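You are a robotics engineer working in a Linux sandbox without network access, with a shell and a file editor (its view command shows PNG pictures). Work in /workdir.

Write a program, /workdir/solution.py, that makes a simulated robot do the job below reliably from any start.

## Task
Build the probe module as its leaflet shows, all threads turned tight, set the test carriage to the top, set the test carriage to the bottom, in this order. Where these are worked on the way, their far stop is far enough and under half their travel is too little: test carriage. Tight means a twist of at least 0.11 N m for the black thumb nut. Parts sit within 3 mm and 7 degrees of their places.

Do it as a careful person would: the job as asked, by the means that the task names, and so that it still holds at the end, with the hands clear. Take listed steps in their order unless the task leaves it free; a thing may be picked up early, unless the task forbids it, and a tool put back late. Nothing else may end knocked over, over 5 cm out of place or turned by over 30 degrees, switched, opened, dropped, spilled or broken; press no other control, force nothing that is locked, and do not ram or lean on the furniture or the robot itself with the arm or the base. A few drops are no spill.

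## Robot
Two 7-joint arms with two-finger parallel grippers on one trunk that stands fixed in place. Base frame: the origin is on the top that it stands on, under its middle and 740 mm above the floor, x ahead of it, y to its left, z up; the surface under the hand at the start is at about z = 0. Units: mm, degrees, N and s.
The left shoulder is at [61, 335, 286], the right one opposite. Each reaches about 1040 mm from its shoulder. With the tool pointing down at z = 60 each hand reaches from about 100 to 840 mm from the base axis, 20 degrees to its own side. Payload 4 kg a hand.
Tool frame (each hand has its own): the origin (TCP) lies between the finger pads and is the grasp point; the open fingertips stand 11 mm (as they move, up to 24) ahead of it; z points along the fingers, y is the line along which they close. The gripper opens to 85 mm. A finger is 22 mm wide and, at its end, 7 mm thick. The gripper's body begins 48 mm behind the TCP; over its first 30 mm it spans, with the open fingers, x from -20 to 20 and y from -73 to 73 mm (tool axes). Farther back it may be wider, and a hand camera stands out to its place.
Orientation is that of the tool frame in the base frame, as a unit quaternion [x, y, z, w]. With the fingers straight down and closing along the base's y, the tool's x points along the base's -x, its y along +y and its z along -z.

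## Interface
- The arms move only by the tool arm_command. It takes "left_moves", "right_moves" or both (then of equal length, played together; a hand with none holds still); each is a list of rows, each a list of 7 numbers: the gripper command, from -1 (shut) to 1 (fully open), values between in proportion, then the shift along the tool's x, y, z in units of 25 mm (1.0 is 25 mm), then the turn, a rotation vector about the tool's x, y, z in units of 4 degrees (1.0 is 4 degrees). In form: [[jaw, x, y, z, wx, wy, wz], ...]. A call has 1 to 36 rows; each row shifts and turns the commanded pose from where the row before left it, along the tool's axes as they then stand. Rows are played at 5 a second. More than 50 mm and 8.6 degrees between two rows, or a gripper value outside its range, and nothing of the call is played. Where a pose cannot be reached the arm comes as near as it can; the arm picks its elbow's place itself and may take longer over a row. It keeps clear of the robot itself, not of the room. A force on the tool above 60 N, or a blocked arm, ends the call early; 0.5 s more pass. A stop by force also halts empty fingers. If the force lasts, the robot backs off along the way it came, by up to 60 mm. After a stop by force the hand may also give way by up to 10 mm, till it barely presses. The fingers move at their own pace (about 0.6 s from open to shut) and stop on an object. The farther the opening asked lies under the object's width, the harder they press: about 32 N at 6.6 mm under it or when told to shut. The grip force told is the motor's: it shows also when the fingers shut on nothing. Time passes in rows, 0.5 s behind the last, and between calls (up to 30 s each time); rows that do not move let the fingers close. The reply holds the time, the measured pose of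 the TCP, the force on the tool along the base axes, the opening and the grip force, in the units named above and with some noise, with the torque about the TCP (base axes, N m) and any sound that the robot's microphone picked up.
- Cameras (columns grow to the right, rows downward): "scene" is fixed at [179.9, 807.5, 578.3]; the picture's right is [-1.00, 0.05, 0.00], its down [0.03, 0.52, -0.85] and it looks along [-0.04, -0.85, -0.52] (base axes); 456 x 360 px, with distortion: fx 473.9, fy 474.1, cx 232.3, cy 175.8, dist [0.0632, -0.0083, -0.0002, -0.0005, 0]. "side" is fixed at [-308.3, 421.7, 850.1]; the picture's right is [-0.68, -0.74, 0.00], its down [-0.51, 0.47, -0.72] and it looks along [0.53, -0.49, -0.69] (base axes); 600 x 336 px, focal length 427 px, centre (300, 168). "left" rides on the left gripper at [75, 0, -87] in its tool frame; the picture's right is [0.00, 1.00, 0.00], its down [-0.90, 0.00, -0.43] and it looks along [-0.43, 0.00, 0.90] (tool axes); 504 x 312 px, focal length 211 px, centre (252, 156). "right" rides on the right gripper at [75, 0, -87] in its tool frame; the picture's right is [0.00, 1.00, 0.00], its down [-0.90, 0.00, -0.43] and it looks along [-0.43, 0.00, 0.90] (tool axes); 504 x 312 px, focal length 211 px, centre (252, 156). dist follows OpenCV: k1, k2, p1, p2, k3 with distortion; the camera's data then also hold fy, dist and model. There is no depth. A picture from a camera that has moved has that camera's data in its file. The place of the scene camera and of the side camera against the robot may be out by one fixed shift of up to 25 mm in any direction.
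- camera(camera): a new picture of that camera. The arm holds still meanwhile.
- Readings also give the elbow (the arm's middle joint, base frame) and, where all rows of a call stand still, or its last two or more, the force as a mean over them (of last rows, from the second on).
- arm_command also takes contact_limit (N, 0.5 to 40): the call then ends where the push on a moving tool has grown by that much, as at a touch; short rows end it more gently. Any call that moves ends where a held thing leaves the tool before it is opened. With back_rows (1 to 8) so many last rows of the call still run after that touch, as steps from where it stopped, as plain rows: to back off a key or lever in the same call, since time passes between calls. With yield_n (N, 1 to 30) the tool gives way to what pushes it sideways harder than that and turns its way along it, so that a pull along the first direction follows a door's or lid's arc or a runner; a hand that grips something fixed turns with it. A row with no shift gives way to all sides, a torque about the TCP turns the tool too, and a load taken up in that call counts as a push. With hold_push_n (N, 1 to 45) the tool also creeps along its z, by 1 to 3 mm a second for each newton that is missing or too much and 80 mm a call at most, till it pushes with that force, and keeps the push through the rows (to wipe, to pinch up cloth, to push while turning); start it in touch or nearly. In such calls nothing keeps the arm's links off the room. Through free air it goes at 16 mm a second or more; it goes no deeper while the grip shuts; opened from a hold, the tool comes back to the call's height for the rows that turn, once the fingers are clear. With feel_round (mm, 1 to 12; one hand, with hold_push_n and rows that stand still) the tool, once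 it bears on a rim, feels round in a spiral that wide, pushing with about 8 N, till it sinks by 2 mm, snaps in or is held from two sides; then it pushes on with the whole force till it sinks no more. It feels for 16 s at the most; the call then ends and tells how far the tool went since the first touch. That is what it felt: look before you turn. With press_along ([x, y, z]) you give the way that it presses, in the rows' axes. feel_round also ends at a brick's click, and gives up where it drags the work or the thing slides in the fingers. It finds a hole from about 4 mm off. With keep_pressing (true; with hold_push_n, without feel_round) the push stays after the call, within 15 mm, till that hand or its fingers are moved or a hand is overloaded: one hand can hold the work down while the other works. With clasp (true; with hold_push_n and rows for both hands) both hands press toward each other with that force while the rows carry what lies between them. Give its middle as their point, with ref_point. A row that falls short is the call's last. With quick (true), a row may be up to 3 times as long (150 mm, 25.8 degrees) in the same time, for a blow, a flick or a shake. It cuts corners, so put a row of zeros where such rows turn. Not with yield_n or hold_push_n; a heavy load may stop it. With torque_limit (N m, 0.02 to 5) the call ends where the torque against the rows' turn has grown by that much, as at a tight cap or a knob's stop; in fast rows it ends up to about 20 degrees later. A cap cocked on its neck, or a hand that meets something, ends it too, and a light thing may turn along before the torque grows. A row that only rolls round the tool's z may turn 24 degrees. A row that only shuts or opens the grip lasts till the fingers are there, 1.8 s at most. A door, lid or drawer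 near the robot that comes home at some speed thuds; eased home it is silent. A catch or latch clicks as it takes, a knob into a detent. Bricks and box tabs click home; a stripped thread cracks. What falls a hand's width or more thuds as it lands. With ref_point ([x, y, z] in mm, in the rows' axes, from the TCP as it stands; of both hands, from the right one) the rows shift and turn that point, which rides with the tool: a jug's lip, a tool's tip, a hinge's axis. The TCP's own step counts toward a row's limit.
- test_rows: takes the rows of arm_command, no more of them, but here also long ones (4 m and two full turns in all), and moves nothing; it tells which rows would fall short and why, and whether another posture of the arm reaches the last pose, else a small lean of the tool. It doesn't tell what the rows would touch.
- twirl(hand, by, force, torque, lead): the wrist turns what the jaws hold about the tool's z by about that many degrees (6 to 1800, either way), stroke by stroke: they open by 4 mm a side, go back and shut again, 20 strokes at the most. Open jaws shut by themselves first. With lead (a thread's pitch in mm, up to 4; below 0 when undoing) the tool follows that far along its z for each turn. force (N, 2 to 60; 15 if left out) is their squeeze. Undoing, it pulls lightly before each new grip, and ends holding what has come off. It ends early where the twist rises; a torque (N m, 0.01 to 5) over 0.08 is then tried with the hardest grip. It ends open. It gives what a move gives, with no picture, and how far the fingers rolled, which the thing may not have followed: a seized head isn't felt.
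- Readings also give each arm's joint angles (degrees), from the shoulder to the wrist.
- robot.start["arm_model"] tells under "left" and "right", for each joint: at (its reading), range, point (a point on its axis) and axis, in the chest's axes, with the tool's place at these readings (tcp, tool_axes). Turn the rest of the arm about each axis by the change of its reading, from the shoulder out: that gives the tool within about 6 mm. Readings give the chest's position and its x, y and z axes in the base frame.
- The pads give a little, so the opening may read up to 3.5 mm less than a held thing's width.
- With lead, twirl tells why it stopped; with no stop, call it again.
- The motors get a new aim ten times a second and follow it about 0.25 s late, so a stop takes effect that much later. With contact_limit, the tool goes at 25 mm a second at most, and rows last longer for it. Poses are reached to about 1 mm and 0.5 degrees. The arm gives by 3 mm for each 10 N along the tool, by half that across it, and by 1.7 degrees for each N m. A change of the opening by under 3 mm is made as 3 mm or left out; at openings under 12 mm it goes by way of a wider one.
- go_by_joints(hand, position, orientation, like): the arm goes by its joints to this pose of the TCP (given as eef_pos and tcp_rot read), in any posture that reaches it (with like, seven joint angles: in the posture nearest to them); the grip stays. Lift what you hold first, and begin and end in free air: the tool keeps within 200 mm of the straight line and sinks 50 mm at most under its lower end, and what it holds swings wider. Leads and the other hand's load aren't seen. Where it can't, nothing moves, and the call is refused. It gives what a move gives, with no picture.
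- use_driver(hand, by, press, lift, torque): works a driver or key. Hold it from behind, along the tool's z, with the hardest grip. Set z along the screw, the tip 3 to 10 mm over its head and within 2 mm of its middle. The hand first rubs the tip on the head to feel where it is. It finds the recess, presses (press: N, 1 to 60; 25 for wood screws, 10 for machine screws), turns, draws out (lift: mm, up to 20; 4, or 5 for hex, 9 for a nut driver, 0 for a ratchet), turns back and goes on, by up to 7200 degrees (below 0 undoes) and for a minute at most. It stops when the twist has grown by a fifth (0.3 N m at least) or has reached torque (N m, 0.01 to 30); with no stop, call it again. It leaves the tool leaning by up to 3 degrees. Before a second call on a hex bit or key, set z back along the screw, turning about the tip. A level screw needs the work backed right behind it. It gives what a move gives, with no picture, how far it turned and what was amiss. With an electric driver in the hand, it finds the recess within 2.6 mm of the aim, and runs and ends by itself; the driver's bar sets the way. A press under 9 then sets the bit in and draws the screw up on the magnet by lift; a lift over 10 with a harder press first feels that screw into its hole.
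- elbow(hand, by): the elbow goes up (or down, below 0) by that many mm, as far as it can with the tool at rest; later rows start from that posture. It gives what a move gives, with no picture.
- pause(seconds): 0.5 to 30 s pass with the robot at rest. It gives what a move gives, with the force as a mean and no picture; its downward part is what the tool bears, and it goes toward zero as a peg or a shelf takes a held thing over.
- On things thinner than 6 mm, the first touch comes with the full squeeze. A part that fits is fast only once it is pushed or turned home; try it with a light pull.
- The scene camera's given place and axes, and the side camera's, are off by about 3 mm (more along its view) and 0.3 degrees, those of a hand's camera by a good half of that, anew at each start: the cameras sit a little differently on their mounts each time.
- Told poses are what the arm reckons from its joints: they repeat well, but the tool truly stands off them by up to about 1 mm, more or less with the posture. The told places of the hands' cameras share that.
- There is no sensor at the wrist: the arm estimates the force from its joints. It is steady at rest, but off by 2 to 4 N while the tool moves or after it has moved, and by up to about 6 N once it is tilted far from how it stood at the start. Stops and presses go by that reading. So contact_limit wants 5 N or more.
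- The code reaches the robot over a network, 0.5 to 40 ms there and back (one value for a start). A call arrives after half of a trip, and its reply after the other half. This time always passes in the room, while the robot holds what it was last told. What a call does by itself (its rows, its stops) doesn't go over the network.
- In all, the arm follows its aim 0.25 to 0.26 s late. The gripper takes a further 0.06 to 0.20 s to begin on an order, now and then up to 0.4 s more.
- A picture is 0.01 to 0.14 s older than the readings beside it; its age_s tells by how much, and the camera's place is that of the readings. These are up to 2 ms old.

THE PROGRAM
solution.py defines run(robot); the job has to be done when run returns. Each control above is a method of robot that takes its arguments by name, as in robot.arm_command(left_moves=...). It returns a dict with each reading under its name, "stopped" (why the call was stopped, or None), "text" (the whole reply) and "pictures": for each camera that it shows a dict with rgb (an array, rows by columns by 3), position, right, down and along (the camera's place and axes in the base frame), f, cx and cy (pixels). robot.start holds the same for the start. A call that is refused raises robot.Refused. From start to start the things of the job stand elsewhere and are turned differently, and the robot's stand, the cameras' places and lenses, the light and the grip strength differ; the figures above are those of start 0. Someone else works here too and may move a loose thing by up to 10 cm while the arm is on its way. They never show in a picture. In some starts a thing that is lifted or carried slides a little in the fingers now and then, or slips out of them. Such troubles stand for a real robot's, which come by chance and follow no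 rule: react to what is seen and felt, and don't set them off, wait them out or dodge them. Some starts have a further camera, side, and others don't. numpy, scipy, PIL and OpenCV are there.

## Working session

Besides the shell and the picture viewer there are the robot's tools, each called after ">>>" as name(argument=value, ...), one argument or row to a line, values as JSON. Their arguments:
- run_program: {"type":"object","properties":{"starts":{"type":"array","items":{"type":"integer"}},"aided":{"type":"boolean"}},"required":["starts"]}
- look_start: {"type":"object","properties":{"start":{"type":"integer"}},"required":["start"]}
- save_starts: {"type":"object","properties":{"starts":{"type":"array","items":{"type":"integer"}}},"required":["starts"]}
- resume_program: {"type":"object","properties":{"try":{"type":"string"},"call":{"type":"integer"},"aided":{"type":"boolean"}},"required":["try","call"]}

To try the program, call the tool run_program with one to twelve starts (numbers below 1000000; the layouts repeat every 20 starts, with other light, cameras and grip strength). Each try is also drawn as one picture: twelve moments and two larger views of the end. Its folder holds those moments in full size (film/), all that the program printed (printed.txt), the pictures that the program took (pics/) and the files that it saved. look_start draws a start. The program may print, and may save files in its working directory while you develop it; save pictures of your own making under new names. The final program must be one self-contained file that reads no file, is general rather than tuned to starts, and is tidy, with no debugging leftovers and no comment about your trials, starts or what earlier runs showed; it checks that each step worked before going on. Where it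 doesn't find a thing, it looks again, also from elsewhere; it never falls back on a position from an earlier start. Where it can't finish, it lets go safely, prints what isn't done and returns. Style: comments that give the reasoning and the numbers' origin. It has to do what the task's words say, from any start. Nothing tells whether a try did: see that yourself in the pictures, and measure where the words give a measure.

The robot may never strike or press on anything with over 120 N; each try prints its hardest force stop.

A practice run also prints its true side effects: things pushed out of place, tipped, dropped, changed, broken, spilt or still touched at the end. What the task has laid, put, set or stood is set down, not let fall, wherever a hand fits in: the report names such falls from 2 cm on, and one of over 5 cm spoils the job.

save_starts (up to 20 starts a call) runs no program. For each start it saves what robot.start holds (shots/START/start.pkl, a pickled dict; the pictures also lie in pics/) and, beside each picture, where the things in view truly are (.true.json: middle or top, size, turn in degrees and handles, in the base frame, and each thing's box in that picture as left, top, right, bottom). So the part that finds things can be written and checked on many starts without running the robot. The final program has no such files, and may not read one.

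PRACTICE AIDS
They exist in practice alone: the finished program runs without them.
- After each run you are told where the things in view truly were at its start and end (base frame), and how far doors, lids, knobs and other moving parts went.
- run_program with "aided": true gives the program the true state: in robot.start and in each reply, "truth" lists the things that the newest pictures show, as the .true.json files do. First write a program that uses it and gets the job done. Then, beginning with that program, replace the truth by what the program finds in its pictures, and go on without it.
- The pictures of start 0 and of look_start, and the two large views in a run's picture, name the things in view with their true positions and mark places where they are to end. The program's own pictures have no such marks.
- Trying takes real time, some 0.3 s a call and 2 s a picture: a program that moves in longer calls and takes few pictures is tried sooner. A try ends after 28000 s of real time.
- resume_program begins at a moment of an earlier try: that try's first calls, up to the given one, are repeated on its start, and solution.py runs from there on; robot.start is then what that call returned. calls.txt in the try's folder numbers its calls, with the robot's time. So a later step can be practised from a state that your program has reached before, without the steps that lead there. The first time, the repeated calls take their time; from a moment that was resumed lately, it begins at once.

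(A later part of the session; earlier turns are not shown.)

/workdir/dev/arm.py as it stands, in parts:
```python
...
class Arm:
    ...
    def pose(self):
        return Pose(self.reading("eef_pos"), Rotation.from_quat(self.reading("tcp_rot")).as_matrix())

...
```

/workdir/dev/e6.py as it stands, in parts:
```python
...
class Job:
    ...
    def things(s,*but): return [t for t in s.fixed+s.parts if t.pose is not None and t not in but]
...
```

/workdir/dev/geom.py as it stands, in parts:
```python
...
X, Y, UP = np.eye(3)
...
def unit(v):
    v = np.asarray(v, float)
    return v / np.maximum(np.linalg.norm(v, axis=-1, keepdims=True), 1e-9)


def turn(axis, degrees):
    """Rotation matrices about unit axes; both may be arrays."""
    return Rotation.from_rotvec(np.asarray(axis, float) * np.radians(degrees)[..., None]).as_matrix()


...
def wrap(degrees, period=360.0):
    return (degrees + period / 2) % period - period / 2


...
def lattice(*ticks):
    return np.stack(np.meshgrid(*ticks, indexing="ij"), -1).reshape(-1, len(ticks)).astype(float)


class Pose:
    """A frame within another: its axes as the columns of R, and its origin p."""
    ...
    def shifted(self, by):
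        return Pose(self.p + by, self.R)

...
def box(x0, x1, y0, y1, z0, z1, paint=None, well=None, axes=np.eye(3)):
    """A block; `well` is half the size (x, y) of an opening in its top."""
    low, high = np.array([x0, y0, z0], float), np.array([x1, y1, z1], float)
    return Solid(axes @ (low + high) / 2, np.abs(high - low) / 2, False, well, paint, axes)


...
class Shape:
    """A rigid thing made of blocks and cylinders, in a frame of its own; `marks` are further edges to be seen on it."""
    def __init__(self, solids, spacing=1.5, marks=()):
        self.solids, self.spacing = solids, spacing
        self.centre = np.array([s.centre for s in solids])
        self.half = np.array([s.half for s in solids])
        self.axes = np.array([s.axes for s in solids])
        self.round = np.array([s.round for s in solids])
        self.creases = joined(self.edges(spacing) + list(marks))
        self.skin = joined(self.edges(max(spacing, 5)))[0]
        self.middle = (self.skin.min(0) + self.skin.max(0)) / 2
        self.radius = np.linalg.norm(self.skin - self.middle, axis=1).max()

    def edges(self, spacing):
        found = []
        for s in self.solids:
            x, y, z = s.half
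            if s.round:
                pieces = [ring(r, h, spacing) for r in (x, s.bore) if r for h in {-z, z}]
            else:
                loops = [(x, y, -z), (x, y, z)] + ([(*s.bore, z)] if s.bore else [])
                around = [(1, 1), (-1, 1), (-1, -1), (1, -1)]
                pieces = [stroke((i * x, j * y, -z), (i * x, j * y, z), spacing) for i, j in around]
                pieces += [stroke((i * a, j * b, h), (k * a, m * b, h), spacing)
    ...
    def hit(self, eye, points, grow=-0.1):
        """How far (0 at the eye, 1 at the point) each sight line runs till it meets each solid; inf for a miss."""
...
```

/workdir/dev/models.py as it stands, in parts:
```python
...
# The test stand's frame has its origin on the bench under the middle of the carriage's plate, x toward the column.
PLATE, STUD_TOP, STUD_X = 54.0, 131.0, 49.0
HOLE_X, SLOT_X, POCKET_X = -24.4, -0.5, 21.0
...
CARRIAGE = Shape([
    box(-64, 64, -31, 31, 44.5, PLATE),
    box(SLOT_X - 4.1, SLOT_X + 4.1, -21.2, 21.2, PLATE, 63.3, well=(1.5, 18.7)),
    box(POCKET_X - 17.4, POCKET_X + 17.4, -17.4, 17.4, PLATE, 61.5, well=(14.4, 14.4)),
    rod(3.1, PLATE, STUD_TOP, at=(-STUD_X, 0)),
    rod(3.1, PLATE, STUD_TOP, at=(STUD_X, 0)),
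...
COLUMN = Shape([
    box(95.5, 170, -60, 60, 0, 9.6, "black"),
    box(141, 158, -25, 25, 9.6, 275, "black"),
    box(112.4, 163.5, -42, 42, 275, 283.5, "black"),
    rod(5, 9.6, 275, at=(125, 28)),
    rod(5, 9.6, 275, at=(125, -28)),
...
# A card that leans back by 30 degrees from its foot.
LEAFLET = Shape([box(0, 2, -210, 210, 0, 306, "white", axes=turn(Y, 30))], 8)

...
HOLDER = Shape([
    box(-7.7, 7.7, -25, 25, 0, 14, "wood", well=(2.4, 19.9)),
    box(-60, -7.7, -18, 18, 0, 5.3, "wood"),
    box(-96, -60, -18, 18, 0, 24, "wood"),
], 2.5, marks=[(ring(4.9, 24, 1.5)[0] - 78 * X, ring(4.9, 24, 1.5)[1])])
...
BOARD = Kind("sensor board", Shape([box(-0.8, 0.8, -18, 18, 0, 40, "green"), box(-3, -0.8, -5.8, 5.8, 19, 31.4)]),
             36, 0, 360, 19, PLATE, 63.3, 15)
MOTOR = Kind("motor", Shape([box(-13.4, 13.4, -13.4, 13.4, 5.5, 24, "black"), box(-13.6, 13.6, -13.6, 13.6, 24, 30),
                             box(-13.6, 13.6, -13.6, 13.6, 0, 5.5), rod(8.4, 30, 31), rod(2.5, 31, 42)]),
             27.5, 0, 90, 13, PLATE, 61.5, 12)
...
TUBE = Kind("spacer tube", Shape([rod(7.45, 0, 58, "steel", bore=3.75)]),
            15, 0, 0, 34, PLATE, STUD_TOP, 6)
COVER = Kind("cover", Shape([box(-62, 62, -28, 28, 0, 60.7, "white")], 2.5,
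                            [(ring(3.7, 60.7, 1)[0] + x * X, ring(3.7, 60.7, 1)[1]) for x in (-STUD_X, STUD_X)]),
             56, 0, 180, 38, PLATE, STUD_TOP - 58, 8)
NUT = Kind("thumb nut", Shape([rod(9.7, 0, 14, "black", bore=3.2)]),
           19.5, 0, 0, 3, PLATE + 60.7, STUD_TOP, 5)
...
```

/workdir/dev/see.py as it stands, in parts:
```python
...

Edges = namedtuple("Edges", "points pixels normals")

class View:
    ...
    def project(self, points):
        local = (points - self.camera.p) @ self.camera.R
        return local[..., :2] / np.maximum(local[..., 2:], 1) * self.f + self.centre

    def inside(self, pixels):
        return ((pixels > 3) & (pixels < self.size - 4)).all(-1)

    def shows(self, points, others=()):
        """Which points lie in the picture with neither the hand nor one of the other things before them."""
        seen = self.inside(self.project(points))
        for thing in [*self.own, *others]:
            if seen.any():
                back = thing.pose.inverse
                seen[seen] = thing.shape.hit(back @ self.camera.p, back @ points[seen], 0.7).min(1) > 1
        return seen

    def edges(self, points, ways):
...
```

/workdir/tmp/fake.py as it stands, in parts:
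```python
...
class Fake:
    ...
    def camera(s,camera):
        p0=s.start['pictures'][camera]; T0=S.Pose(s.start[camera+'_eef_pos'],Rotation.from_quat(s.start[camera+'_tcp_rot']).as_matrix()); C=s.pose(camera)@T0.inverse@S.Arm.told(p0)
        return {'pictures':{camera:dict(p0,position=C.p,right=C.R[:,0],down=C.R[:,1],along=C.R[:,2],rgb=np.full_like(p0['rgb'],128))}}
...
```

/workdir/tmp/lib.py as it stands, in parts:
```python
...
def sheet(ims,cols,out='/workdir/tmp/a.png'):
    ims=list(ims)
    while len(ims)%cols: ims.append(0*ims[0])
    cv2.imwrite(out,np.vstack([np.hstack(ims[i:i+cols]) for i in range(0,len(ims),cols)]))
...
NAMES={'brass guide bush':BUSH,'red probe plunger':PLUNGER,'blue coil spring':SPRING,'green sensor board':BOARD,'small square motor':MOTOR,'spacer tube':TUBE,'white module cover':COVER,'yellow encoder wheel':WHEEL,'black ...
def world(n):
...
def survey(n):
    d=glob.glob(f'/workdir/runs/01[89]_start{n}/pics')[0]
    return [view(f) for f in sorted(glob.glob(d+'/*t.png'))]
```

```bash
cd /workdir; cat dev/e6.py dev/e7.py dev/e8.py dev/e9.py; cat tmp/lib.py tmp/fake.py tmp/t17.py
```

```text
import json,glob,time,pickle
np.set_printoptions(precision=2,suppress=True,linewidth=170)
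NAMES={'brass guide bush':BUSH,'red probe plunger':PLUNGER,'blue coil spring':SPRING,'green sensor board':BOARD,'small square motor':MOTOR,'spacer tube':TUBE,'white module cover':COVER,'yellow encoder wheel':WHEEL,'black thumb nut':NUT}
class Job:
    def __init__(s,robot,start):
        s.link=Link(robot); s.link.start=s.link.readings=pickle.load(open(f'/workdir/shots/{start}/start.pkl','rb')); s.arms=[Arm(s.link,n) for n in('left','right')]
        if 'left_eef_pos' in robot.start: s.link.readings=robot.start
        else: s.link.call('pause',seconds=.5)
        for a in s.arms: a.aim=a.pose; a.asked=min(85,a.opening)
        T={}
        for f in glob.glob(f'/workdir/shots/{start}/pics/*.true.json'):
            for t in json.load(open(f))['things']: T[t['name']+str(t['centre'])]=t
        T=list(T.values()); get=lambda n:[t for t in T if t['name']==n]
        c=get('test carriage')[0]['centre']; S=Pose([c[0]-69.7,c[1]+2,0])
        s.carriage=Thing(CARRIAGE,S); l=get('probe module leaflet')[0]
        s.fixed=[s.carriage,Thing(COLUMN,S),Thing(WALL,S),Thing(MAST,Pose()),Thing(LEAFLET,Pose([*l['centre'][:2],0],turn(UP,l['yaw']+90.))@Pose([-96.5,0,0]))]+[Thing(ARM_FOOT,Pose(a.chain.shoulder)) for a in s.arms]
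        s.parts=[]
        for n,k in NAMES.items():
            for t in get(n): s.parts.append(Part(k,Pose([*t['centre'][:2],0],turn(UP,t['yaw']+(90. if k in(COVER,BOARD) else 0.)))))
        s.fixed.append(Thing(HOLDER,[p for p in s.parts if p.kind is BOARD][0].pose))
        s.active=None
    def log(s,*a): print(f"[{s.link.readings['time']:6.1f}]",*a)
    def things(s,*but): return [t for t in s.fixed+s.parts if t.pose is not None and t not in but]
    def around(s,arm,*but): return s.things(*but)+[t for a in s.arms if a is not arm for t in a.as_things()]
    def park(s,arm):
        travel(arm,np.array([0,-10,0,65,0,105,140.]),s.around(arm))
    def use(s,arm):
        if s.active is not arm:
            s.park([a for a in s.arms if a is not arm][0]); s.active=arm
    def grasp_pose(s,part,R):
        k=part.kind; down=-R[2,2]; side=abs(R[2,0]); g=part.pose@np.array([0,0,k.low])
        c=g+UP*(10*down+11*side); return Pose(c-R[:,2]*(fingertip(k.width)-10),R)
    def plan_pick(s,part,pitches=(0,)):
        k=part.kind; yaws=np.arange(0,360,15.) if not k.period else part.pose.yaw+k.heading+np.arange(0,360,min(k.period,180))
        opening=int(max(k.width+14,16)); things=s.things(part); opts=[]
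        G=[(pt,s.grasp_pose(part,pointing(y,pt*1.))) for y in yaws for pt in pitches]
        routes=[]
        for pt,g in G:
            hover=g@Pose([0,0,-max(45,75-g.p[2]+fingertip(k.width))]); routes.append([hover@Pose([-70,0,-10]) if pt==0 else hover,hover,g])
        for arm in s.arms:
            q,c=reach(arm,routes,things)
            opts+=[(c[i]+abs(G[i][0])/5+(0 if arm is s.active else 4),i,arm,q[i]) for i in range(len(G)) if np.isfinite(c[i])]
        opts.sort(key=lambda o:o[0]); best=None
        for c,i,arm,q in opts:
            if best and c>best[0]: break
            a,h,g=routes[i]; gap=hand_gaps(gripper(opening),h.way_to(g,15,8),things).min(); high=hand_gaps(gripper(opening),[a]+a.way_to(h,25,8),s.things()).min()
            if gap<1.5 or high<6: continue
            c+=max(0,8-clearance(gripper(opening),[g],things)[0])
            if not best or c<best[0]: best=(c,arm,q,routes[i],opening,gap)
        return best
    def pick(s,part,pitches=(0,)):
        t0=time.time(); c,arm,q,(a,h,g),opening,gap=s.plan_pick(part,pitches); s.log('PICK',part.kind.name,arm.name,'yaw',round(g.yaw),'tilt',round(180-g.tilt),'q',q.round(),'gap',round(gap,1),'cpu',round(time.time()-t0,1))
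        s.use(arm); travel(arm,q,s.around(arm)); s.log('there',arm.pose.p-a.p)
        arm.asked=opening; arm.play([],rest=3); s.log('settled',arm.pose.p-a.p,arm.opening); v=[arm.look()]
        if a is not h: arm.slide(h); v.append(arm.look())
        old=part.pose; rel=old.inverse@g
        for vv in v: p,m=refine(part,[vv],s.things(part),[3,3,.01,.01,.01,3 if part.kind.period else .01]); s.log('  single',p.p-old.p,round(p.yaw-old.yaw,2),round(m,2))
        part.pose,m=refine(part,v,s.things(part),[3,3,.7,.01,.01,3 if part.kind.period else .01]); s.log('  both',part.pose.p-old.p,round(m,2))
        g=part.pose@rel; near=g@Pose([0,0,-25]); arm.slide(near); s.log('near',arm.pose.p-near.p)
        st=arm.play(near.way_to(g,5,8),contact_limit=8); s.log('down',st,arm.pose.p-g.p,arm.reading('wrist_force'))
        arm.grip=arm.pose.inverse@part.pose; arm.grip=Pose(arm.grip.p*[1,0,1],(g.inverse@part.pose).R)
        st=arm.set_opening(0); s.log('shut',st,arm.opening,arm.reading('gripper_force'),arm.pose.p-g.p,arm.reading('wrist_force'))
        arm.part=part; part.pose=None
        if g.tilt>175: arm.slide(arm.pose.shifted([0,0,25]),pace=(8,8)); arm.slide(h.shifted([0,0,30]))
        else: arm.slide(g.shifted([0,0,4]),h.shifted([0,0,4]),pace=(10,8)); arm.slide(h.shifted([0,0,60]))
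        s.inhand(arm,arm.look()); return arm
    def inhand(s,arm,v):
        t=Thing(arm.part.shape,v.tool@arm.grip); out=[]
        for sp in([3,.5,.01,.01,.01,.01],[3,.5,3,.01,3,.01]):
            p,m=refine(t,[v],[],sp,v.tool.R); d=v.tool.inverse@p; out+=[d.p-arm.grip.p,Rotation.from_matrix(d.R@arm.grip.R.T).as_rotvec(degrees=True)[1].round(1),round(m,2)]
        s.log('  in hand',*out,'w',arm.opening)
    def place(s,arm,x):
        part=arm.part;k=part.kind; yaws=np.arange(0,360,k.period or 7.5); things=s.things()
        def route(y):
            seat=s.carriage.pose@Pose([x,0,k.seat],turn(UP,y*1.)); t=seat@arm.grip.inverse; h=t.shifted([0,0,146-k.seat]); return [h.shifted([(35 if x<10 else -30)-x,0,0]),h,t]
        routes=[route(y) for y in yaws]; q,c=reach(arm,routes,things); opening=int(max(k.width+7,12)); best=None
        for i in np.argsort(c)[:np.isfinite(c).sum()]:
            a,h,t=routes[i]; gap=hand_gaps(gripper(opening),[a,h]+h.way_to(t,15,8),things).min(); cc=c[i]+max(0,8-gap)+abs(wrap(t.yaw))/30
            if gap>.3 and(not best or cc<best[0]): best=(cc,i,gap)
        _,i,gap=best; a,h,t=routes[i]; s.log('PLACE yaw',round(t.yaw),'q',q[i].round(),'gap',round(gap,1))
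        travel(arm,q[i],s.around(arm)); arm.play([],rest=1); v=[arm.look()]; arm.slide(h); v.append(arm.look())
        for vv in v: s.inhand(arm,vv); vv.own.append(Thing(part.shape,vv.tool@arm.grip))
        S=s.carriage.pose; others=s.things(s.carriage)
        for vv in v: p,m=refine(s.carriage,[vv],others,[1,1,.01,.01,.01,.2]); s.log('  stand single',p.p-S.p,round(p.yaw,2),round(m,2))
        p,m=refine(s.carriage,v,others,[1,1,.7,.01,.01,.2]); s.log('  stand both',p.p-S.p,round(p.yaw,2),round(m,2))
        t=p@S.inverse@t; up=lambda z:t.shifted([0,0,z]); d=k.mouth-k.seat
        arm.slide(up(max(d+5,82 if k is COVER else 0))); s.log('over',arm.pose.p-t.p); arm.look()
        P=[arm.aim]
        for z,st in((d+2,4),(d-3,1.5),(2,4),(-2,1.2)): P+=P[-1].way_to(up(z),st,8)
        if k is NUT: P=[arm.aim]+arm.aim.way_to(up(d-6),1.2,8)
        st=arm.play(P[1:],contact_limit=8); s.log('insert',st,arm.pose.p-t.p,arm.reading('wrist_force'),s.link.readings['text'][-200:] if st else '')
        if k is NUT: return t,opening
        if arm.pose.p[2]-t.p[2]>2:
            arm.look(); st=arm.play([],rest=3,hold_push_n=k.push+4,feel_round=4); s.log('feel',st,arm.pose.p-t.p,arm.reading('wrist_force'),s.link.readings['text'])
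        st=arm.play([],rest=5,hold_push_n=k.push); s.log('press',st,arm.pose.p-t.p,arm.reading('wrist_force'),arm.opening,s.link.readings['text'] if k is BUSH else '')
        F=arm.reading('wrist_force'); arm.slide(arm.pose.shifted([0,0,max(0,F[2]-2)*.3])); s.log('ease',arm.pose.p-t.p,arm.reading('wrist_force'))
        arm.set_opening(opening); s.log('open',arm.pose.p-t.p,arm.reading('wrist_force'),arm.opening); arm.part=None
        part.pose=S@Pose([x,0,k.seat],turn(UP,yaws[i]*1.)); part.seated=True
        arm.slide(up(30),pace=(10,8)); arm.slide(Pose([*t.p[:2],175],t.R)); v=arm.look()
        p,m=refine(part,[v],s.things(part),[2,2,2,.01,.01,.01]); s.log('  seated',p.p-part.pose.p,round(m,2))
def setup(robot,n):
    j=Job(robot,0)
    for k,x in STEPS[:n]:
        part=max([p for p in j.parts if p.kind is k and not p.seated],key=lambda p:j.carriage.distance(p.middle))
        part.pose=j.carriage.pose@Pose([x,0,k.seat+(4 if k is WHEEL else 0)]); part.seated=True
    return j
def goto(j,arm,P):
    q,c=reach(arm,[[P]],j.things()); print('cost',c,hand_gaps(arm.hand,[P],j.things())); travel(arm,q[0],j.around(arm)); arm.play([],rest=1)
def run(robot):
    j=setup(robot,8); L,R=j.arms; j.active=L; S=j.carriage.pose
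    cover=[p for p in j.parts if p.kind is COVER][0]; cover.pose=Pose([166,-333,0],turn(UP,148+90.))
    arm=j.pick(cover,(0,-15,15,-30,30)); j.place(arm,0.)
    nut=max([p for p in j.parts if p.kind is NUT],key=lambda p:j.carriage.distance(p.middle)); arm=j.pick(nut); j.place(arm,-STUD_X); arm.look()
def brief(j): 
    return ' | '.join(l for l in j.link.readings['text'].splitlines() if not l.startswith(('left_','right_','chest','time','left joints')))[:200]
def run(robot):
    j=setup(robot,9); L,R=j.arms; j.active=L; S=j.carriage.pose; L.asked=29
    def say(w):
        r=robot.camera(camera='left'); T=r['truth']; T=T['things'] if isinstance(T,dict) else T
        j.log(w,(L.pose.p-S.p).round(1),round(L.pose.yaw,1),L.opening,[(t['centre'],t['yaw']) for t in T if 'nut' in t['name'] and t['centre'][2]>50],brief(j))
    say('start')
    for tq in(.03,.05,.08,.11,.16,.2,.25,.3,.4,.6):
        L.aim=L.pose; L.play(L.aim.way_to(L.aim.turned(-wrap(80-L.aim.yaw)),9,8.01))
        j.link.call('twirl',hand='left',by=150,lead=1.0,torque=tq); say(tq)
np.set_printoptions(precision=2,suppress=True,linewidth=170)
def run(robot):
    link=Link(robot); arms=[Arm(link,n) for n in('left','right')]
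    fixed=[Thing(MAST,Pose()),Thing(WALL,Pose([300,55,0]))]+[Thing(ARM_FOOT,Pose(a.chain.shoulder)) for a in arms]
    unknown=Thing(Shape([box(100,900,-600,700,0,290)],400),Pose())
    for a in arms:
        if a.pose.p[2]<345: a.slide(a.aim.shifted([0,0,345-a.pose.p[2]]))
    L,R=arms
    travel(R,PARKED,fixed+[unknown]+L.as_things())
    for a,o in((L,R),(R,L)):
        s=a.side; T=fixed+[unknown]+o.as_things()
        for x,y,yaw in ((220,250,-90),(420,250,-90),(420,20,-90),(220,20,-90),(300,130,0)):
            P=Pose([x,y*s,335],pointing(yaw*s*1.)); q,c=reach(a,[[P]],T)
            if np.isfinite(c[0]): travel(a,q[0],T); a.play([]); a.picture()
        if a is L: travel(a,PARKED,T)
import sys,json,glob,pickle,time,os
for _m in ('head','geom','chain','models','see','find'):
    if os.path.exists(f'/workdir/dev/{_m}.py'): exec(compile(open(f'/workdir/dev/{_m}.py').read(),_m+'.py','exec'))
np.set_printoptions(precision=2,suppress=True,linewidth=170)
_a=np.radians(25.5)
NOM=Pose([75,0,-87.3],np.array([[0,1,0],[-np.cos(_a),0,-np.sin(_a)],[-np.sin(_a),0,np.cos(_a)]]).T)
def pic(f):
    c=json.load(open(f[:-4]+'.json')); c['rgb']=cv2.imread(f)[...,::-1]; return c
def told(c): return Pose(c['position'],Rotation.from_matrix(np.array([c['right'],c['down'],c['along']]).T).as_matrix())
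_mounts={}
def view(f,opening=85):
    d=os.path.dirname(f); arm='left' if 'left' in f else 'right'
    if (d,arm) not in _mounts: _mounts[d,arm]=camera_mount([pic(f'{d}/000_{arm}.png')],NOM)
    c=pic(f); tool=told(c)@NOM.inverse; v=View(c,tool@_mounts[d,arm],[Thing(gripper(opening),tool)]); v.name=f; return v
def overlay(v,things,s=2,crop=None,size=None,occl=True):
    E=[v.outline(t,[o for o in things if o is not t] if occl else []) for t in things]
    if crop is None: M=np.array([[s,0,s/2-.5],[0,s,s/2-.5]],float); sz=(504*s,312*s)
    else:
        c=v.project(crop.middle); h=np.abs(v.project(crop.pose@crop.shape.skin)-c).max()+8; s=size/2/h; M=np.array([[s,0,size/2-s*c[0]],[0,s,size/2-s*c[1]]]); sz=(size,size)
    im=cv2.warpAffine((255*(v.rgb[...,::-1]/255.)**.75).astype(np.uint8),M,sz,flags=cv2.INTER_CUBIC)
    for e in E:
        if not len(e.points): continue
        a=v.agreement(e,np.zeros((1,3)))[0]
        for p,w in zip(e.pixels,a): cv2.circle(im,tuple((M[:,:2]@p+M[:,2]).round().astype(int).tolist()),1,(0,220,0) if w>.4 else (0,0,255),-1)
    return im
def sheet(ims,cols,out='/workdir/tmp/a.png'):
    ims=list(ims)
    while len(ims)%cols: ims.append(0*ims[0])
    cv2.imwrite(out,np.vstack([np.hstack(ims[i:i+cols]) for i in range(0,len(ims),cols)]))
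from t15 import truth
NAMES={'brass guide bush':BUSH,'red probe plunger':PLUNGER,'blue coil spring':SPRING,'green sensor board':BOARD,'small square motor':MOTOR,'spacer tube':TUBE,'white module cover':COVER,'yellow encoder wheel':WHEEL,'black thumb nut':NUT}
def world(n):
    T=truth(n); get=lambda k:[t for t in T if t['name']==k]
    c=get('test carriage')[0]['centre']; S=Pose([round((c[0]-69.7)/5)*5,c[1]+2,0]); l=get('probe module leaflet')[0]
    W=dict(S=S,leaflet=Pose([*l['centre'][:2],0],turn(UP,l['yaw']+90.))@Pose([-96.5,0,0]),parts=[])
    for k,K in NAMES.items():
        for t in get(k):
            p=Part(K,Pose([*t['centre'][:2],max(0,t['foot_top_z'][0]) if t.get('tilt',0)<5 and 'foot_top_z' in t else 0],turn(UP,t['yaw']+(90. if K in(COVER,BOARD) else 0.)))); p.t=t; W['parts'].append(p)
    W['holder']=[p for p in W['parts'] if p.kind is BOARD][0].pose
    W['fixed']=[Thing(CARRIAGE,S),Thing(COLUMN,S),Thing(MAST,Pose()),Thing(LEAFLET,W['leaflet']),Thing(HOLDER,W['holder'])]+[Thing(ARM_FOOT,Pose([61,y,286])) for y in(335,-335)]
    return W
def survey(n):
    d=glob.glob(f'/workdir/runs/01[89]_start{n}/pics')[0]
    return [view(f) for f in sorted(glob.glob(d+'/*t.png'))]
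# kinematic stand-in for the robot: checks planning code without the simulator
import pickle,numpy as np,sys,time,copy
from scipy.spatial.transform import Rotation
sys.path.insert(0,'/workdir'); import solution as S
VERB=len(sys.argv)>1
class Fake:
    class Refused(Exception): pass
    def __init__(s,n):
        s.start=pickle.load(open(f'/workdir/shots/{n}/start.pkl','rb')); s.r=dict(s.start); s.width=None
        s.ch={a:S.Chain(s.start['arm_model'][a],np.array(s.start['chest position'])) for a in('left','right')}
    def pose(s,a): return S.Pose(s.r[a+'_eef_pos'],Rotation.from_quat(s.r[a+'_tcp_rot']).as_matrix())
    def put(s,a,P,q):
        s.r=dict(s.r); s.r[a+'_eef_pos']=P.p; s.r[a+'_tcp_rot']=Rotation.from_matrix(P.R).as_quat(); s.r[a+'_joint angles']=q
        rg=s.ch[a].range
        if ((q<rg[:,0])|(q>rg[:,1])).any(): print('  !!! joint limit',a,q.round())
    def arm_command(s,left_moves=None,right_moves=None,**k):
        for a,rows in(('left',left_moves),('right',right_moves)):
            if rows is None: continue
            assert 1<=len(rows)<=36
            P=s.pose(a); q=np.array(s.r[a+'_joint angles'],float)
            for r in rows:
                r=np.array(r); assert np.linalg.norm(r[1:4])<=2 and -1<=r[0]<=1 and (np.linalg.norm(r[4:])<=2.15 or (abs(r[6])<=6 and not r[1:6].round(6).any())),r
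                P=P@S.Pose(r[1:4]*25,S.turn(r[4:],4.)); q=s.ch[a].settle(q,P.p,P.R)[0][0]
            s.put(a,P,q); s.r[a+'_gripper_width']=max((r[0]+1)*42.5,(s.width or (lambda a:15))(a) if r[0]==-1 else 0); s.r['time']+=len(rows)*.2+.5
        return s.r
    def go_by_joints(s,hand,position,orientation,like):
        if VERB: print("   joints",hand,np.round(s.r[hand+"_joint angles"]),"->",np.round(like),np.round(position))
        dq=np.abs(np.array(like)-s.r[hand+'_joint angles']).max()
        s.put(hand,S.Pose(position,Rotation.from_quat(orientation).as_matrix()),np.array(like)); s.r['time']+=dq/20+1; return s.r
    def pause(s,seconds): return s.r
    def camera(s,camera):
        p0=s.start['pictures'][camera]; T0=S.Pose(s.start[camera+'_eef_pos'],Rotation.from_quat(s.start[camera+'_tcp_rot']).as_matrix()); C=s.pose(camera)@T0.inverse@S.Arm.told(p0)
        return {'pictures':{camera:dict(p0,position=C.p,right=C.R[:,0],down=C.R[:,1],along=C.R[:,2],rgb=np.full_like(p0['rgb'],128))}}
if __name__=='__main__':
    S.refine=lambda t,*a,**k:(t.pose,1.)
    t=time.time(); S.run(Fake(int(__import__("os").environ.get("N",0)))); print(time.time()-t)
from lib import *
import collections
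D=collections.defaultdict(list)
for n in range(20):
    W=world(n); V=survey(n); things=W['fixed']+W['parts']
    if len(W['parts'])!=11: print(n,len(W['parts']))
    for v in V[2:]:
        g=lattice(np.arange(100,450,20),np.arange(-350,300,20),[0]); g=g[v.shows(g,things)]
        if len(g)<20: continue
        tab=np.median(sample(v.rgb,v.project(g)[None])[0],0); D['table'].append([*(tab/tab.mean()),tab.mean()/255])
        for t in things:
            if getattr(t,'t',{}).get('tilt',0)>5: continue
            eye=t.pose.inverse@v.camera.p
            for i,s in enumerate(t.shape.solids):
                if not s.paint: continue
                P=s.centre+(lattice([-.6,0,.6],[-.6,0,.6],[-.6,0,.6])*s.half)@s.axes.T
                P=P[t.shape.hit(eye,P).argmin(1)==i]
                if not len(P): continue
                P=t.pose@P; P=P[v.shows(P,[o for o in things if o is not t])]
                if len(P)<5: continue
                c=sample(v.rgb,v.project(P)[None])[0].mean(0)/tab
                D[(t.kind.name if isinstance(t,Part) else {CARRIAGE:'carr',COLUMN:'col',LEAFLET:'leaf',HOLDER:'hold'}[t.shape])+' '+s.paint].append([*c,0])
for k,a in D.items():
    a=np.array(a); c=a[:,:3]; u=c[:,0]-(c[:,1]+c[:,2])/2; w=(c[:,1]-c[:,2])*.866; m=c.mean(1)
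    hue=np.degrees(np.arctan2(w,u)); P=lambda x:np.percentile(x,[5,50,95]).round(2)
    print(f'{k:22s}',len(a),'hue',P(hue).round(),'chroma',P(np.hypot(u,w)),'sat',P(np.hypot(u,w)/(m+.15)),'light',P(m if k!='table' else a[:,3]))
```

View /workdir/start0/pics/000_scene.png

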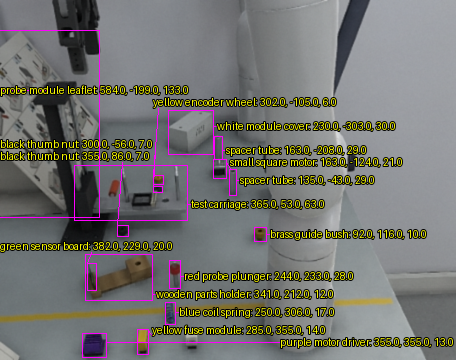

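```bash
cd /workdir/tmp; export OMP_NUM_THREADS=1 OPENBLAS_NUM_THREADS=1; cat t15.py; cat > t19.py <<'E'
from lib import *
n=int(sys.argv[1]); V=survey(n)
sheet([(255*(v.rgb[...,::-1]/255.)**.8).astype(np.uint8) for v in V],3)
E
python t19.py 5; cat ../shots/0/pics/000_side.true.json | head -c 3500
```

```text
import json,glob,numpy as np,pickle
def truth(n):
    T={}
    for m in (n%20,n%20+20):
      for f in glob.glob(f'/workdir/shots/{m}/pics/*.true.json'):
        for t in json.load(open(f))['things']: T[t['name']+str(t['centre'])]=t
    out=[]
    for t in T.values():
        if not any(o['name']==t['name'] and np.linalg.norm(np.subtract(o['centre'],t['centre']))<8 for o in out): out.append(t)
    if n%20==8: out.append(dict(name='probe module leaflet',centre=[615,-240,133],yaw=-96))
    return out
if __name__=='__main__':
  print([t for t in truth(1) if 'plunger' in t['name']]); print([t for t in truth(5) if 'tube' in t['name']]); print([t for t in truth(17) if 'plunger' in t['name']])
  for n in range(20):
    T=truth(n); c=[t for t in T if t['name']=='test carriage'][0]['centre']; S=np.array([c[0]-69.7,c[1]+2,0])
    s=pickle.load(open(f'/workdir/shots/{n}/start.pkl','rb'))
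    print(n,S[:2].round(),'L',np.round(s['left_eef_pos']),'R',np.round(s['right_eef_pos']),' near:',[(t['name'].split()[-1],(np.array(t['centre'])-S).round().astype(int).tolist()) for t in T if t['name']!='test carriage' and -100<t['centre'][0]-S[0]<200 and abs(t['centre'][1]-S[1])<90])
  print(sorted(set(t['name'] for n in range(20) for t in truth(n))))
{"time_s": 0.0, "things": [{"name": "brass guide bush", "centre": [92.0, 116.0, 10.0], "size": [22.0, 22.0, 20.0], "yaw": -79.0, "tilt": 0, "foot_top_z": [0.0, 20.0], "box": [278, 274, 288, 285]}, {"name": "red probe plunger", "centre": [244.0, 233.0, 28.0], "size": [18.0, 18.0, 56.0], "yaw": -174.0, "tilt": 0, "foot_top_z": [0.0, 56.0]}, {"name": "blue coil spring", "centre": [250.0, 306.0, 17.0], "size": [12.0, 12.0, 34.0], "yaw": 58.0, "tilt": 0, "foot_top_z": [0.0, 34.0]}, {"name": "green sensor board", "centre": [382.0, 229.0, 20.0], "size": [36.0, 5.0, 40.0], "yaw": -67.0, "tilt": 0, "foot_top_z": [0.0, 40.0], "box": [164, 218, 176, 236]}, {"name": "small square motor", "centre": [163.0, -124.0, 21.0], "size": [28.0, 28.0, 42.0], "yaw": 91.0, "tilt": 0, "foot_top_z": [0.0, 42.0], "box": [328, 196, 344, 215]}, {"name": "spacer tube", "centre": [135.0, -43.0, 29.0], "size": [15.0, 15.0, 58.0], "yaw": -44.0, "tilt": 0, "foot_top_z": [0.0, 58.0], "box": [318, 215, 325, 235]}, {"name": "spacer tube", "centre": [163.0, -208.0, 29.0], "size": [15.0, 15.0, 58.0], "yaw": 21.0, "tilt": 0, "foot_top_z": [0.0, 58.0], "box": [354, 176, 362, 196]}, {"name": "white module cover", "centre": [230.0, -303.0, 30.0], "size": [56.0, 124.0, 61.0], "yaw": 149.0, "tilt": 0, "foot_top_z": [0.0, 61.0], "box": [339, 140, 389, 174]}, {"name": "yellow encoder wheel", "centre": [302.0, -105.0, 6.0], "size": [21.0, 21.0, 12.0], "yaw": 110.0, "tilt":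 0, "foot_top_z": [0.0, 12.0], "box": [290, 179, 298, 187]}, {"name": "black thumb nut", "centre": [355.0, 86.0, 7.0], "size": [20.0, 20.0, 14.0], "yaw": 80.0, "tilt": 0, "foot_top_z": [0.0, 14.0], "box": [221, 203, 229, 211]}, {"name": "black thumb nut", "centre": [300.0, -56.0, 7.0], "size": [20.0, 20.0, 14.0], "yaw": -7.0, "tilt": 0, "foot_top_z": [0.0, 14.0], "box": [277, 188, 285, 196]}, {"name": "test carriage", "centre": [365.0, 53.0, 63.0], "handles": [[379.0, -3.0, 51.0]], "moves": "slides", "axis": [0.0, 0.0, 1.0], "now": 0.0, "shut_open": [0.0, 150.0], "box": [201, 154, 274, 226]}, {"name": "probe module leaflet", "centre": [584.0, -199.0, 133.0], "size": [420.0, 193.0, 265.0], "yaw": -89.0, "tilt": 0, "foot_top_z": [0.0, 265.0], "box": [180, 19, 325, 164]}, {"name": "wooden parts holder", "centre": [341.0, 212.0, 12.0], "size": [50.0, 103.0, 24.0], "yaw": -67.0, "tilt": 0, "foot_top_z": [0.0, 24.0], "box": [162, 222, 209, 247]}, {"name": "purple motor driver", "centre": [355.0, 355.0, 13.0], "size": [22.0, 30.0, 26.0], "yaw": -90.0, "tilt": 0, "foot_top_z": [0.0, 26.0], "box": [120, 258, 133, 276]}, {"name": "yellow fuse module", "centre": [285.0, 355.0, 14.0], "size": [24.0, 12.0, 27.0], "yaw": -90.0, "tilt": 0, "foot_top_z": [0.0, 27.0]}]}
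```

View /workdir/tmp/a.png

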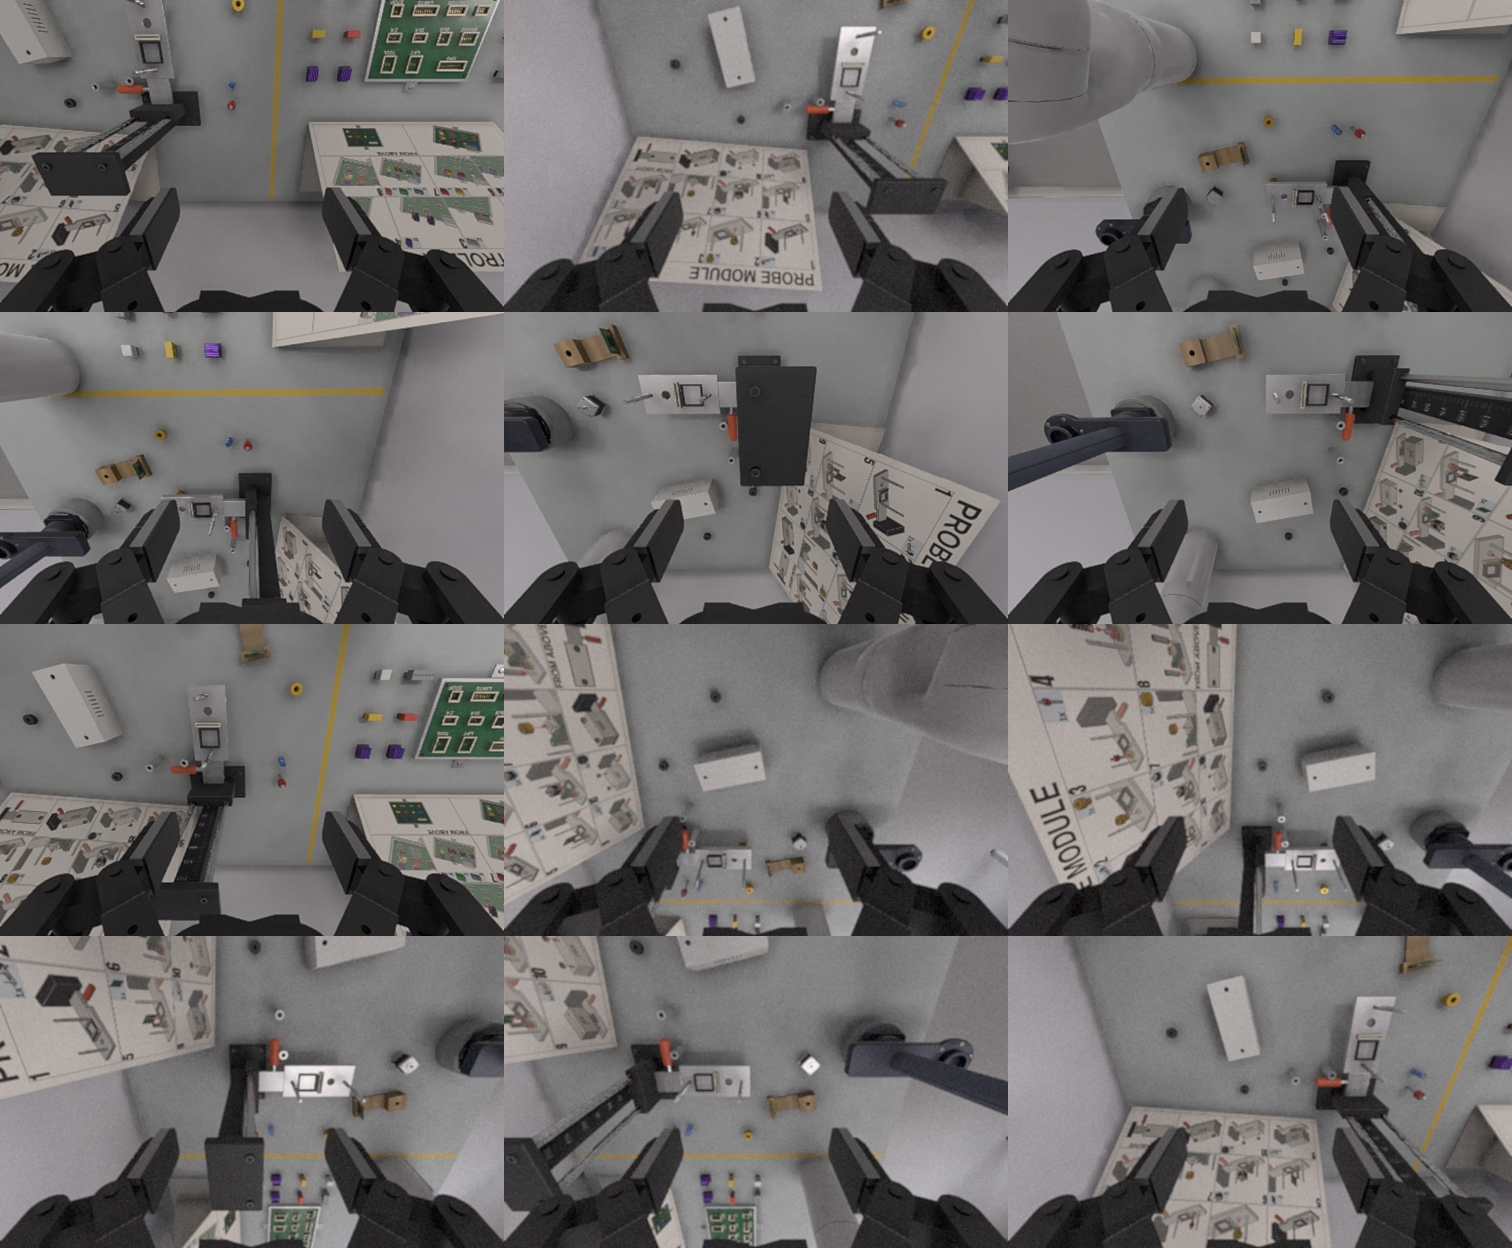

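```bash
cd /workdir; python - <<'E'
import re
s=open('dev/models.py').read()
s=s.replace("PLATE, STUD_TOP, STUD_X = 54.0, 131.0, 49.0","PLATE, STUD_TOP, STUD_X = 54.7, 131.7, 49.0")
s=s.replace('0, 306, "white", axes','0, 306, "paper", axes')
s=s.replace('box(-13.6, 13.6, -13.6, 13.6, 24, 30),','box(-13.6, 13.6, -13.6, 13.6, 24, 30, "steel"),')
open('dev/models.py','w').write(s)
s=open('dev/geom.py').read()
s=s.replace('''        self.radius = np.linalg.norm(self.skin - self.middle, axis=1).max()
''','''        self.radius = np.linalg.norm(self.skin - self.middle, axis=1).max()

    @cached_property
    def patches(self):
        """A few points within each painted solid, each with its paint."""
        found = []
        for s in self.solids:
            counts = np.clip(np.round(np.sqrt(s.half / 2)), 1, 6) if s.paint else (0, 0, 0)
            inner = lattice(*[(2 * np.arange(n) + 1) / max(n, 1) - 1 for n in counts])
            found += [(point, s.paint) for point in s.centre + inner * s.half @ s.axes.T]
        return found
''')
open('dev/geom.py','w').write(s)
s=open('dev/see.py').read()
s=s.replace('''        seen = self.inside(self.project(points))
        for thing in [*self.own, *others]:
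            if seen.any():
                back = thing.pose.inverse
                seen[seen] = thing.shape.hit(back @ self.camera.p, back @ points[seen], 0.7).min(1) > 1
        return seen
''','''        seen = self.inside(self.project(points))
        seen[seen] = in_sight(self.camera.p, points[seen], [*self.own, *others])
        return seen
''')
s=s.replace('''Edges = namedtuple''','''def in_sight(eye, points, things):
    """Which points can be seen from an eye past these things."""
    seen = np.ones(len(points), bool)
    if things and len(points):
        middles = np.array([thing.middle for thing in things]) - eye
        along = np.maximum(middles @ unit(points - eye).T, 0)
        passing = (middles ** 2).sum(1)[:, None] - along ** 2
        for thing, near in zip(things, passing < np.square([[thing.shape.radius + 2] for thing in things])):
            near &= seen
            if near.any():
                back = thing.pose.inverse
                seen[near] = thing.shape.hit(back @ eye, back @ points[near], 0.7).min(1) > 1
    return seen


Edges = namedtuple''')
open('dev/see.py','w').write(s)
E
cat > dev/find.py <<'E'


# ----------------------------------------------------------------------------- finding things

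# Hue and its leeway in degrees, and the saturation from which it counts; both are taken against the bench's grey.
HUES = {"red": (4, 14, 0.25), "wood": (31, 8, 0.2), "yellow": (39, 9, 0.3), "green": (85, 45, 0.1),
        "blue": (-138, 25, 0.1), "paper": (27, 35, 0.045)}


def ramp(value, none, full):
    return np.clip((value - none) / (full - none), 0, 1)


class Colours:
    """How much (0 to 1) each pixel of a view looks like each paint, and which pixels show no known thing."""

    def __init__(self, view, things, floor=0.0):
        self.view = view
        pixels = lattice(*[np.arange(1, n, 3) for n in view.size[::-1]])[:, ::-1]
        rays = np.column_stack([(pixels - view.centre) / view.f, np.ones(len(pixels))]) @ view.camera.R.T
        spots = view.camera.p + rays * (floor + 8 - view.camera.p[2]) / np.minimum(rays[:, 2:], -0.1)
        bare = (rays[:, 2] < -0.1) & in_sight(view.camera.p, spots, view.own + things)
        self.bare = cv2.resize(bare.reshape(-1, view.size[0] // 3).astype(np.float32), view.size.tolist())
        grey = np.median(view.rgb[self.bare > 0.5] if bare.any() else view.rgb, axis=0)
        r, g, b = cv2.split(cv2.GaussianBlur(view.rgb, (0, 0), 0.8) / grey)
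        self.light, warm, leafy = (r + g + b) / 3, r - (g + b) / 2, 0.866 * (g - b)
        self.hue = np.degrees(np.arctan2(leafy, warm))
        self.saturation = np.hypot(warm, leafy) / (self.light + 0.15)
        self.layers = {}

    def likeness(self, paint):
        if paint in HUES:
            hue, leeway, least = HUES[paint]
            return ramp(np.abs(wrap(self.hue - hue)), 1.5 * leeway, 0.5 * leeway) * ramp(self.saturation, 0.6 * least, 1.3 * least)
        plain = ramp(self.saturation, 0.25, 0.12)
        if paint == "black":
            return plain * ramp(self.light, 0.68, 0.45)
        if paint == "white":
            return plain * ramp(self.light, 1.0, 1.15)
        # Steel mirrors the bench, so it is told by its edges alone.
        return plain * ramp(cv2.GaussianBlur(np.linalg.norm(self.view.grain, axis=2), (0, 0), 2), 0.15, 0.6)

    def layer(self, paint):
        """The likeness where the bench is bare, and that mask, as one picture."""
        if paint not in self.layers:
            self.layers[paint] = np.dstack([self.likeness(paint) * self.bare, self.bare]).astype(np.float32)
        return self.layers[paint]


def votes(colours, shape, pose, step, size):
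    """How well the paints bear out a shape at each cell of a level grid; `pose` is the one at its first cell."""
    total = np.zeros((size[1], size[0], 2), np.float32)
    for picture in colours:
        view = picture.view
        lens = np.array([[view.f, 0, view.centre[0]], [0, view.f, view.centre[1]], [0, 0, 1]]) @ view.camera.R.T
        for point, paint in shape.patches:
            homography = lens @ np.column_stack([step * X, step * Y, pose @ point - view.camera.p])
            total += cv2.warpPerspective(picture.layer(paint), homography, size, flags=cv2.WARP_INVERSE_MAP | cv2.INTER_LINEAR)
    return total[..., 0] / (total[..., 1] + 0.4 * len(shape.patches))


def guesses(colours, shape, rest, period, area, count):
    """The poses within an area (two corners) at which a shape that rests like this stands out most by its paints."""
    step = float(np.clip(shape.radius / 10, 3, 15))
    size = tuple(int(n) for n in (area[1] - area[0]) / step + 1)
    poses = [Pose([*area[0], 0], turn(UP, yaw)) @ rest for yaw in np.arange(0, period or 1, 15.0)]
    scores = np.array([votes(colours, shape, pose, step, size) for pose in poses])
    best = scores.max(0)
    best = cv2.GaussianBlur(best, (0, 0), 0.7) - 0.8 * cv2.GaussianBlur(best, (0, 0), 5)
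    rows, columns = np.nonzero((best == cv2.dilate(best, np.ones((9, 9)))) & (best > 0.08))
    order = np.argsort(-best[rows, columns])[:count]
    return [(poses[scores[:, j, i].argmax()].shifted([step * i, step * j, 0]), best[j, i]) for j, i in zip(rows[order], columns[order])]
E
cd tmp; export OMP_NUM_THREADS=1 OPENBLAS_NUM_THREADS=1; cat > t20.py <<'E'
from lib import *
cv2.setNumThreads(1)
AREA=np.array([[-30,-480],[680,480.]])
STAND=Shape(CARRIAGE.solids+COLUMN.solids,4)
for n in map(int,sys.argv[1:]):
    W=world(n); V=survey(n); robot=W['fixed'][2:3]+W['fixed'][5:]
    t=time.time(); C=[Colours(v,robot) for v in V]; t1=time.time()
    g=guesses(C,STAND,Pose(),360,np.array([[50,-300],[600,300.]]),3); t2=time.time()
    print(n,'stand',[((p.p-W['S'].p)[:2].round().tolist(),round(p.yaw),round(float(s),2)) for p,s in g],round(t1-t,1),round(t2-t1,1),len(STAND.patches))
    C=[Colours(v,robot+W['fixed'][:2]) for v in V]; t1=time.time()
    g=guesses(C,LEAFLET,Pose(),360,np.array([[200,-600],[850,750.]]),4); t2=time.time()
    print('  leaf',W['leaflet'].p[:2].round(),round(W['leaflet'].yaw),[(p.p[:2].round().tolist(),round(p.yaw),round(float(s),2)) for p,s in g],round(t2-t1,1))
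    C=[Colours(v,robot+W['fixed'][:4]) for v in V]; t1=time.time()
    g=guesses(C,HOLDER,Pose(),360,AREA,3); t2=time.time()
    print('  holder',[((p.p-W['holder'].p)[:2].round().tolist(),round(wrap(p.yaw-W['holder'].yaw)),round(float(s),2)) for p,s in g],round(t2-t1,1))
    C=[Colours(v,W['fixed']) for v in V]
    for K in NAMES.values():
        if K is BOARD: continue
        t1=time.time(); g=guesses(C,K.shape,Pose(),K.period,AREA,30); o=[]
        for q in W['parts']:
            if q.kind is K:
                d=[np.linalg.norm((p.p-q.pose.p)[:2]) for p,s in g] or [999]; i=int(np.argmin(d)); o.append(f'rank {i} d {d[i]:.0f} s {g[i][1]:.2f}' if d[i]<15 else 'MISS')
        print(f'  {K.name:14s}',o,'of',len(g),[round(float(s),2) for p,s in g[:6]],round(time.time()-t1,1))
E
python t20.py 0 5
```

```text
0 stand [([10.0, 5.0], 0, 0.44), ([295.0, 245.0], 75, 0.11), ([-230.0, 50.0], -120, 0.09)] 0.2 1.8 152
  leaf [ 488. -201.] 1 [([500.0, -195.0], 0, 0.3), ([545.0, 555.0], 180, 0.26), ([620.0, -480.0], 45, 0.25), ([680.0, -45.0], -105, 0.24)] 1.0
  holder [([-79.0, -32.0], 172, 0.37), ([-3.0, -3.0], -8, 0.35), ([-91.0, 44.0], 82, 0.18)] 3.8
  guide bush     ['rank 1 d 2 s 0.65'] of 23 [0.68, 0.65, 0.57, 0.41, 0.37, 0.34] 0.2
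  plunger        ['rank 0 d 1 s 0.63'] of 3 [0.63, 0.49, 0.48] 0.1
  spring         ['rank 0 d 1 s 0.70'] of 1 [0.7] 0.2
  motor          ['rank 12 d 14 s 0.25'] of 30 [0.37, 0.33, 0.33, 0.32, 0.29, 0.28] 2.4
  spacer tube    ['rank 1 d 4 s 0.42', 'rank 6 d 4 s 0.40'] of 30 [0.43, 0.42, 0.41, 0.41, 0.4, 0.4] 0.2
  cover          ['rank 0 d 8 s 0.39'] of 20 [0.39, 0.38, 0.37, 0.31, 0.28, 0.28] 2.7
  encoder wheel  ['rank 0 d 1 s 0.71'] of 22 [0.71, 0.58, 0.48, 0.42, 0.37, 0.34] 0.1
  thumb nut      ['rank 1 d 2 s 0.53', 'rank 0 d 1 s 0.67'] of 30 [0.67, 0.53, 0.48, 0.44, 0.44, 0.42] 0.1
5 stand [([10.0, 5.0], 0, 0.43), ([295.0, 245.0], 75, 0.15), ([-110.0, -340.0], -135, 0.1)] 0.2 1.9 152
  leaf [ 475. -210.] -5 [([485.0, -195.0], -15, 0.29), ([545.0, 555.0], 180, 0.26), ([590.0, -480.0], 45, 0.25), ([695.0, -105.0], -120, 0.23)] 1.1
  holder [([-4.0, -2.0], 3, 0.35), ([-86.0, -20.0], -177, 0.31), ([-97.0, 62.0], 93, 0.19)] 4.1
  guide bush     ['rank 0 d 2 s 0.66'] of 20 [0.66, 0.54, 0.41, 0.4, 0.4, 0.38] 0.3
  plunger        ['rank 0 d 1 s 0.58'] of 3 [0.58, 0.48, 0.41] 0.2
  spring         ['rank 0 d 0 s 0.69'] of 1 [0.69] 0.2
  motor          ['rank 7 d 14 s 0.30'] of 30 [0.36, 0.33, 0.33, 0.32, 0.32, 0.32] 2.7
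  spacer tube    ['MISS', 'rank 22 d 4 s 0.36'] of 30 [0.47, 0.42, 0.41, 0.41, 0.41, 0.4] 0.2
  cover          ['rank 0 d 8 s 0.37'] of 21 [0.37, 0.36, 0.36, 0.29, 0.29, 0.29] 2.8
  encoder wheel  ['rank 18 d 0 s 0.21'] of 19 [0.54, 0.44, 0.43, 0.37, 0.36, 0.36] 0.1
  thumb nut      ['rank 0 d 1 s 0.66', 'rank 1 d 1 s 0.65'] of 30 [0.66, 0.65, 0.47, 0.47, 0.47, 0.47] 0.1
```

```bash
cd /workdir/tmp; export OMP_NUM_THREADS=1 OPENBLAS_NUM_THREADS=1; cat > t21.py <<'E'
from lib import *
cv2.setNumThreads(1)
AREA=np.array([[-30,-480],[680,480.]])
ims=[]
for n in map(int,sys.argv[1:]):
    W=world(n); V=survey(n); C=[Colours(v,W['fixed']) for v in V]
    for K in (MOTOR,TUBE,NUT,COVER):
        size=tuple(int(k) for k in (AREA[1]-AREA[0])/2+1); q=[p for p in W['parts'] if p.kind is K][0]
        m=votes(C,K.shape,Pose([*AREA[0],0],q.pose.R),2.,size); im=cv2.cvtColor((np.clip(m,0,1)*255).astype(np.uint8),cv2.COLOR_GRAY2BGR)
        for q in W['parts']:
            if q.kind is K: cv2.circle(im,tuple(((q.pose.p[:2]-AREA[0])/2).astype(int).tolist()),12,(0,255,0),1)
        ims.append(im)
sheet(ims,4)
E
python t21.py 0 5
```

```text
(no output)
```

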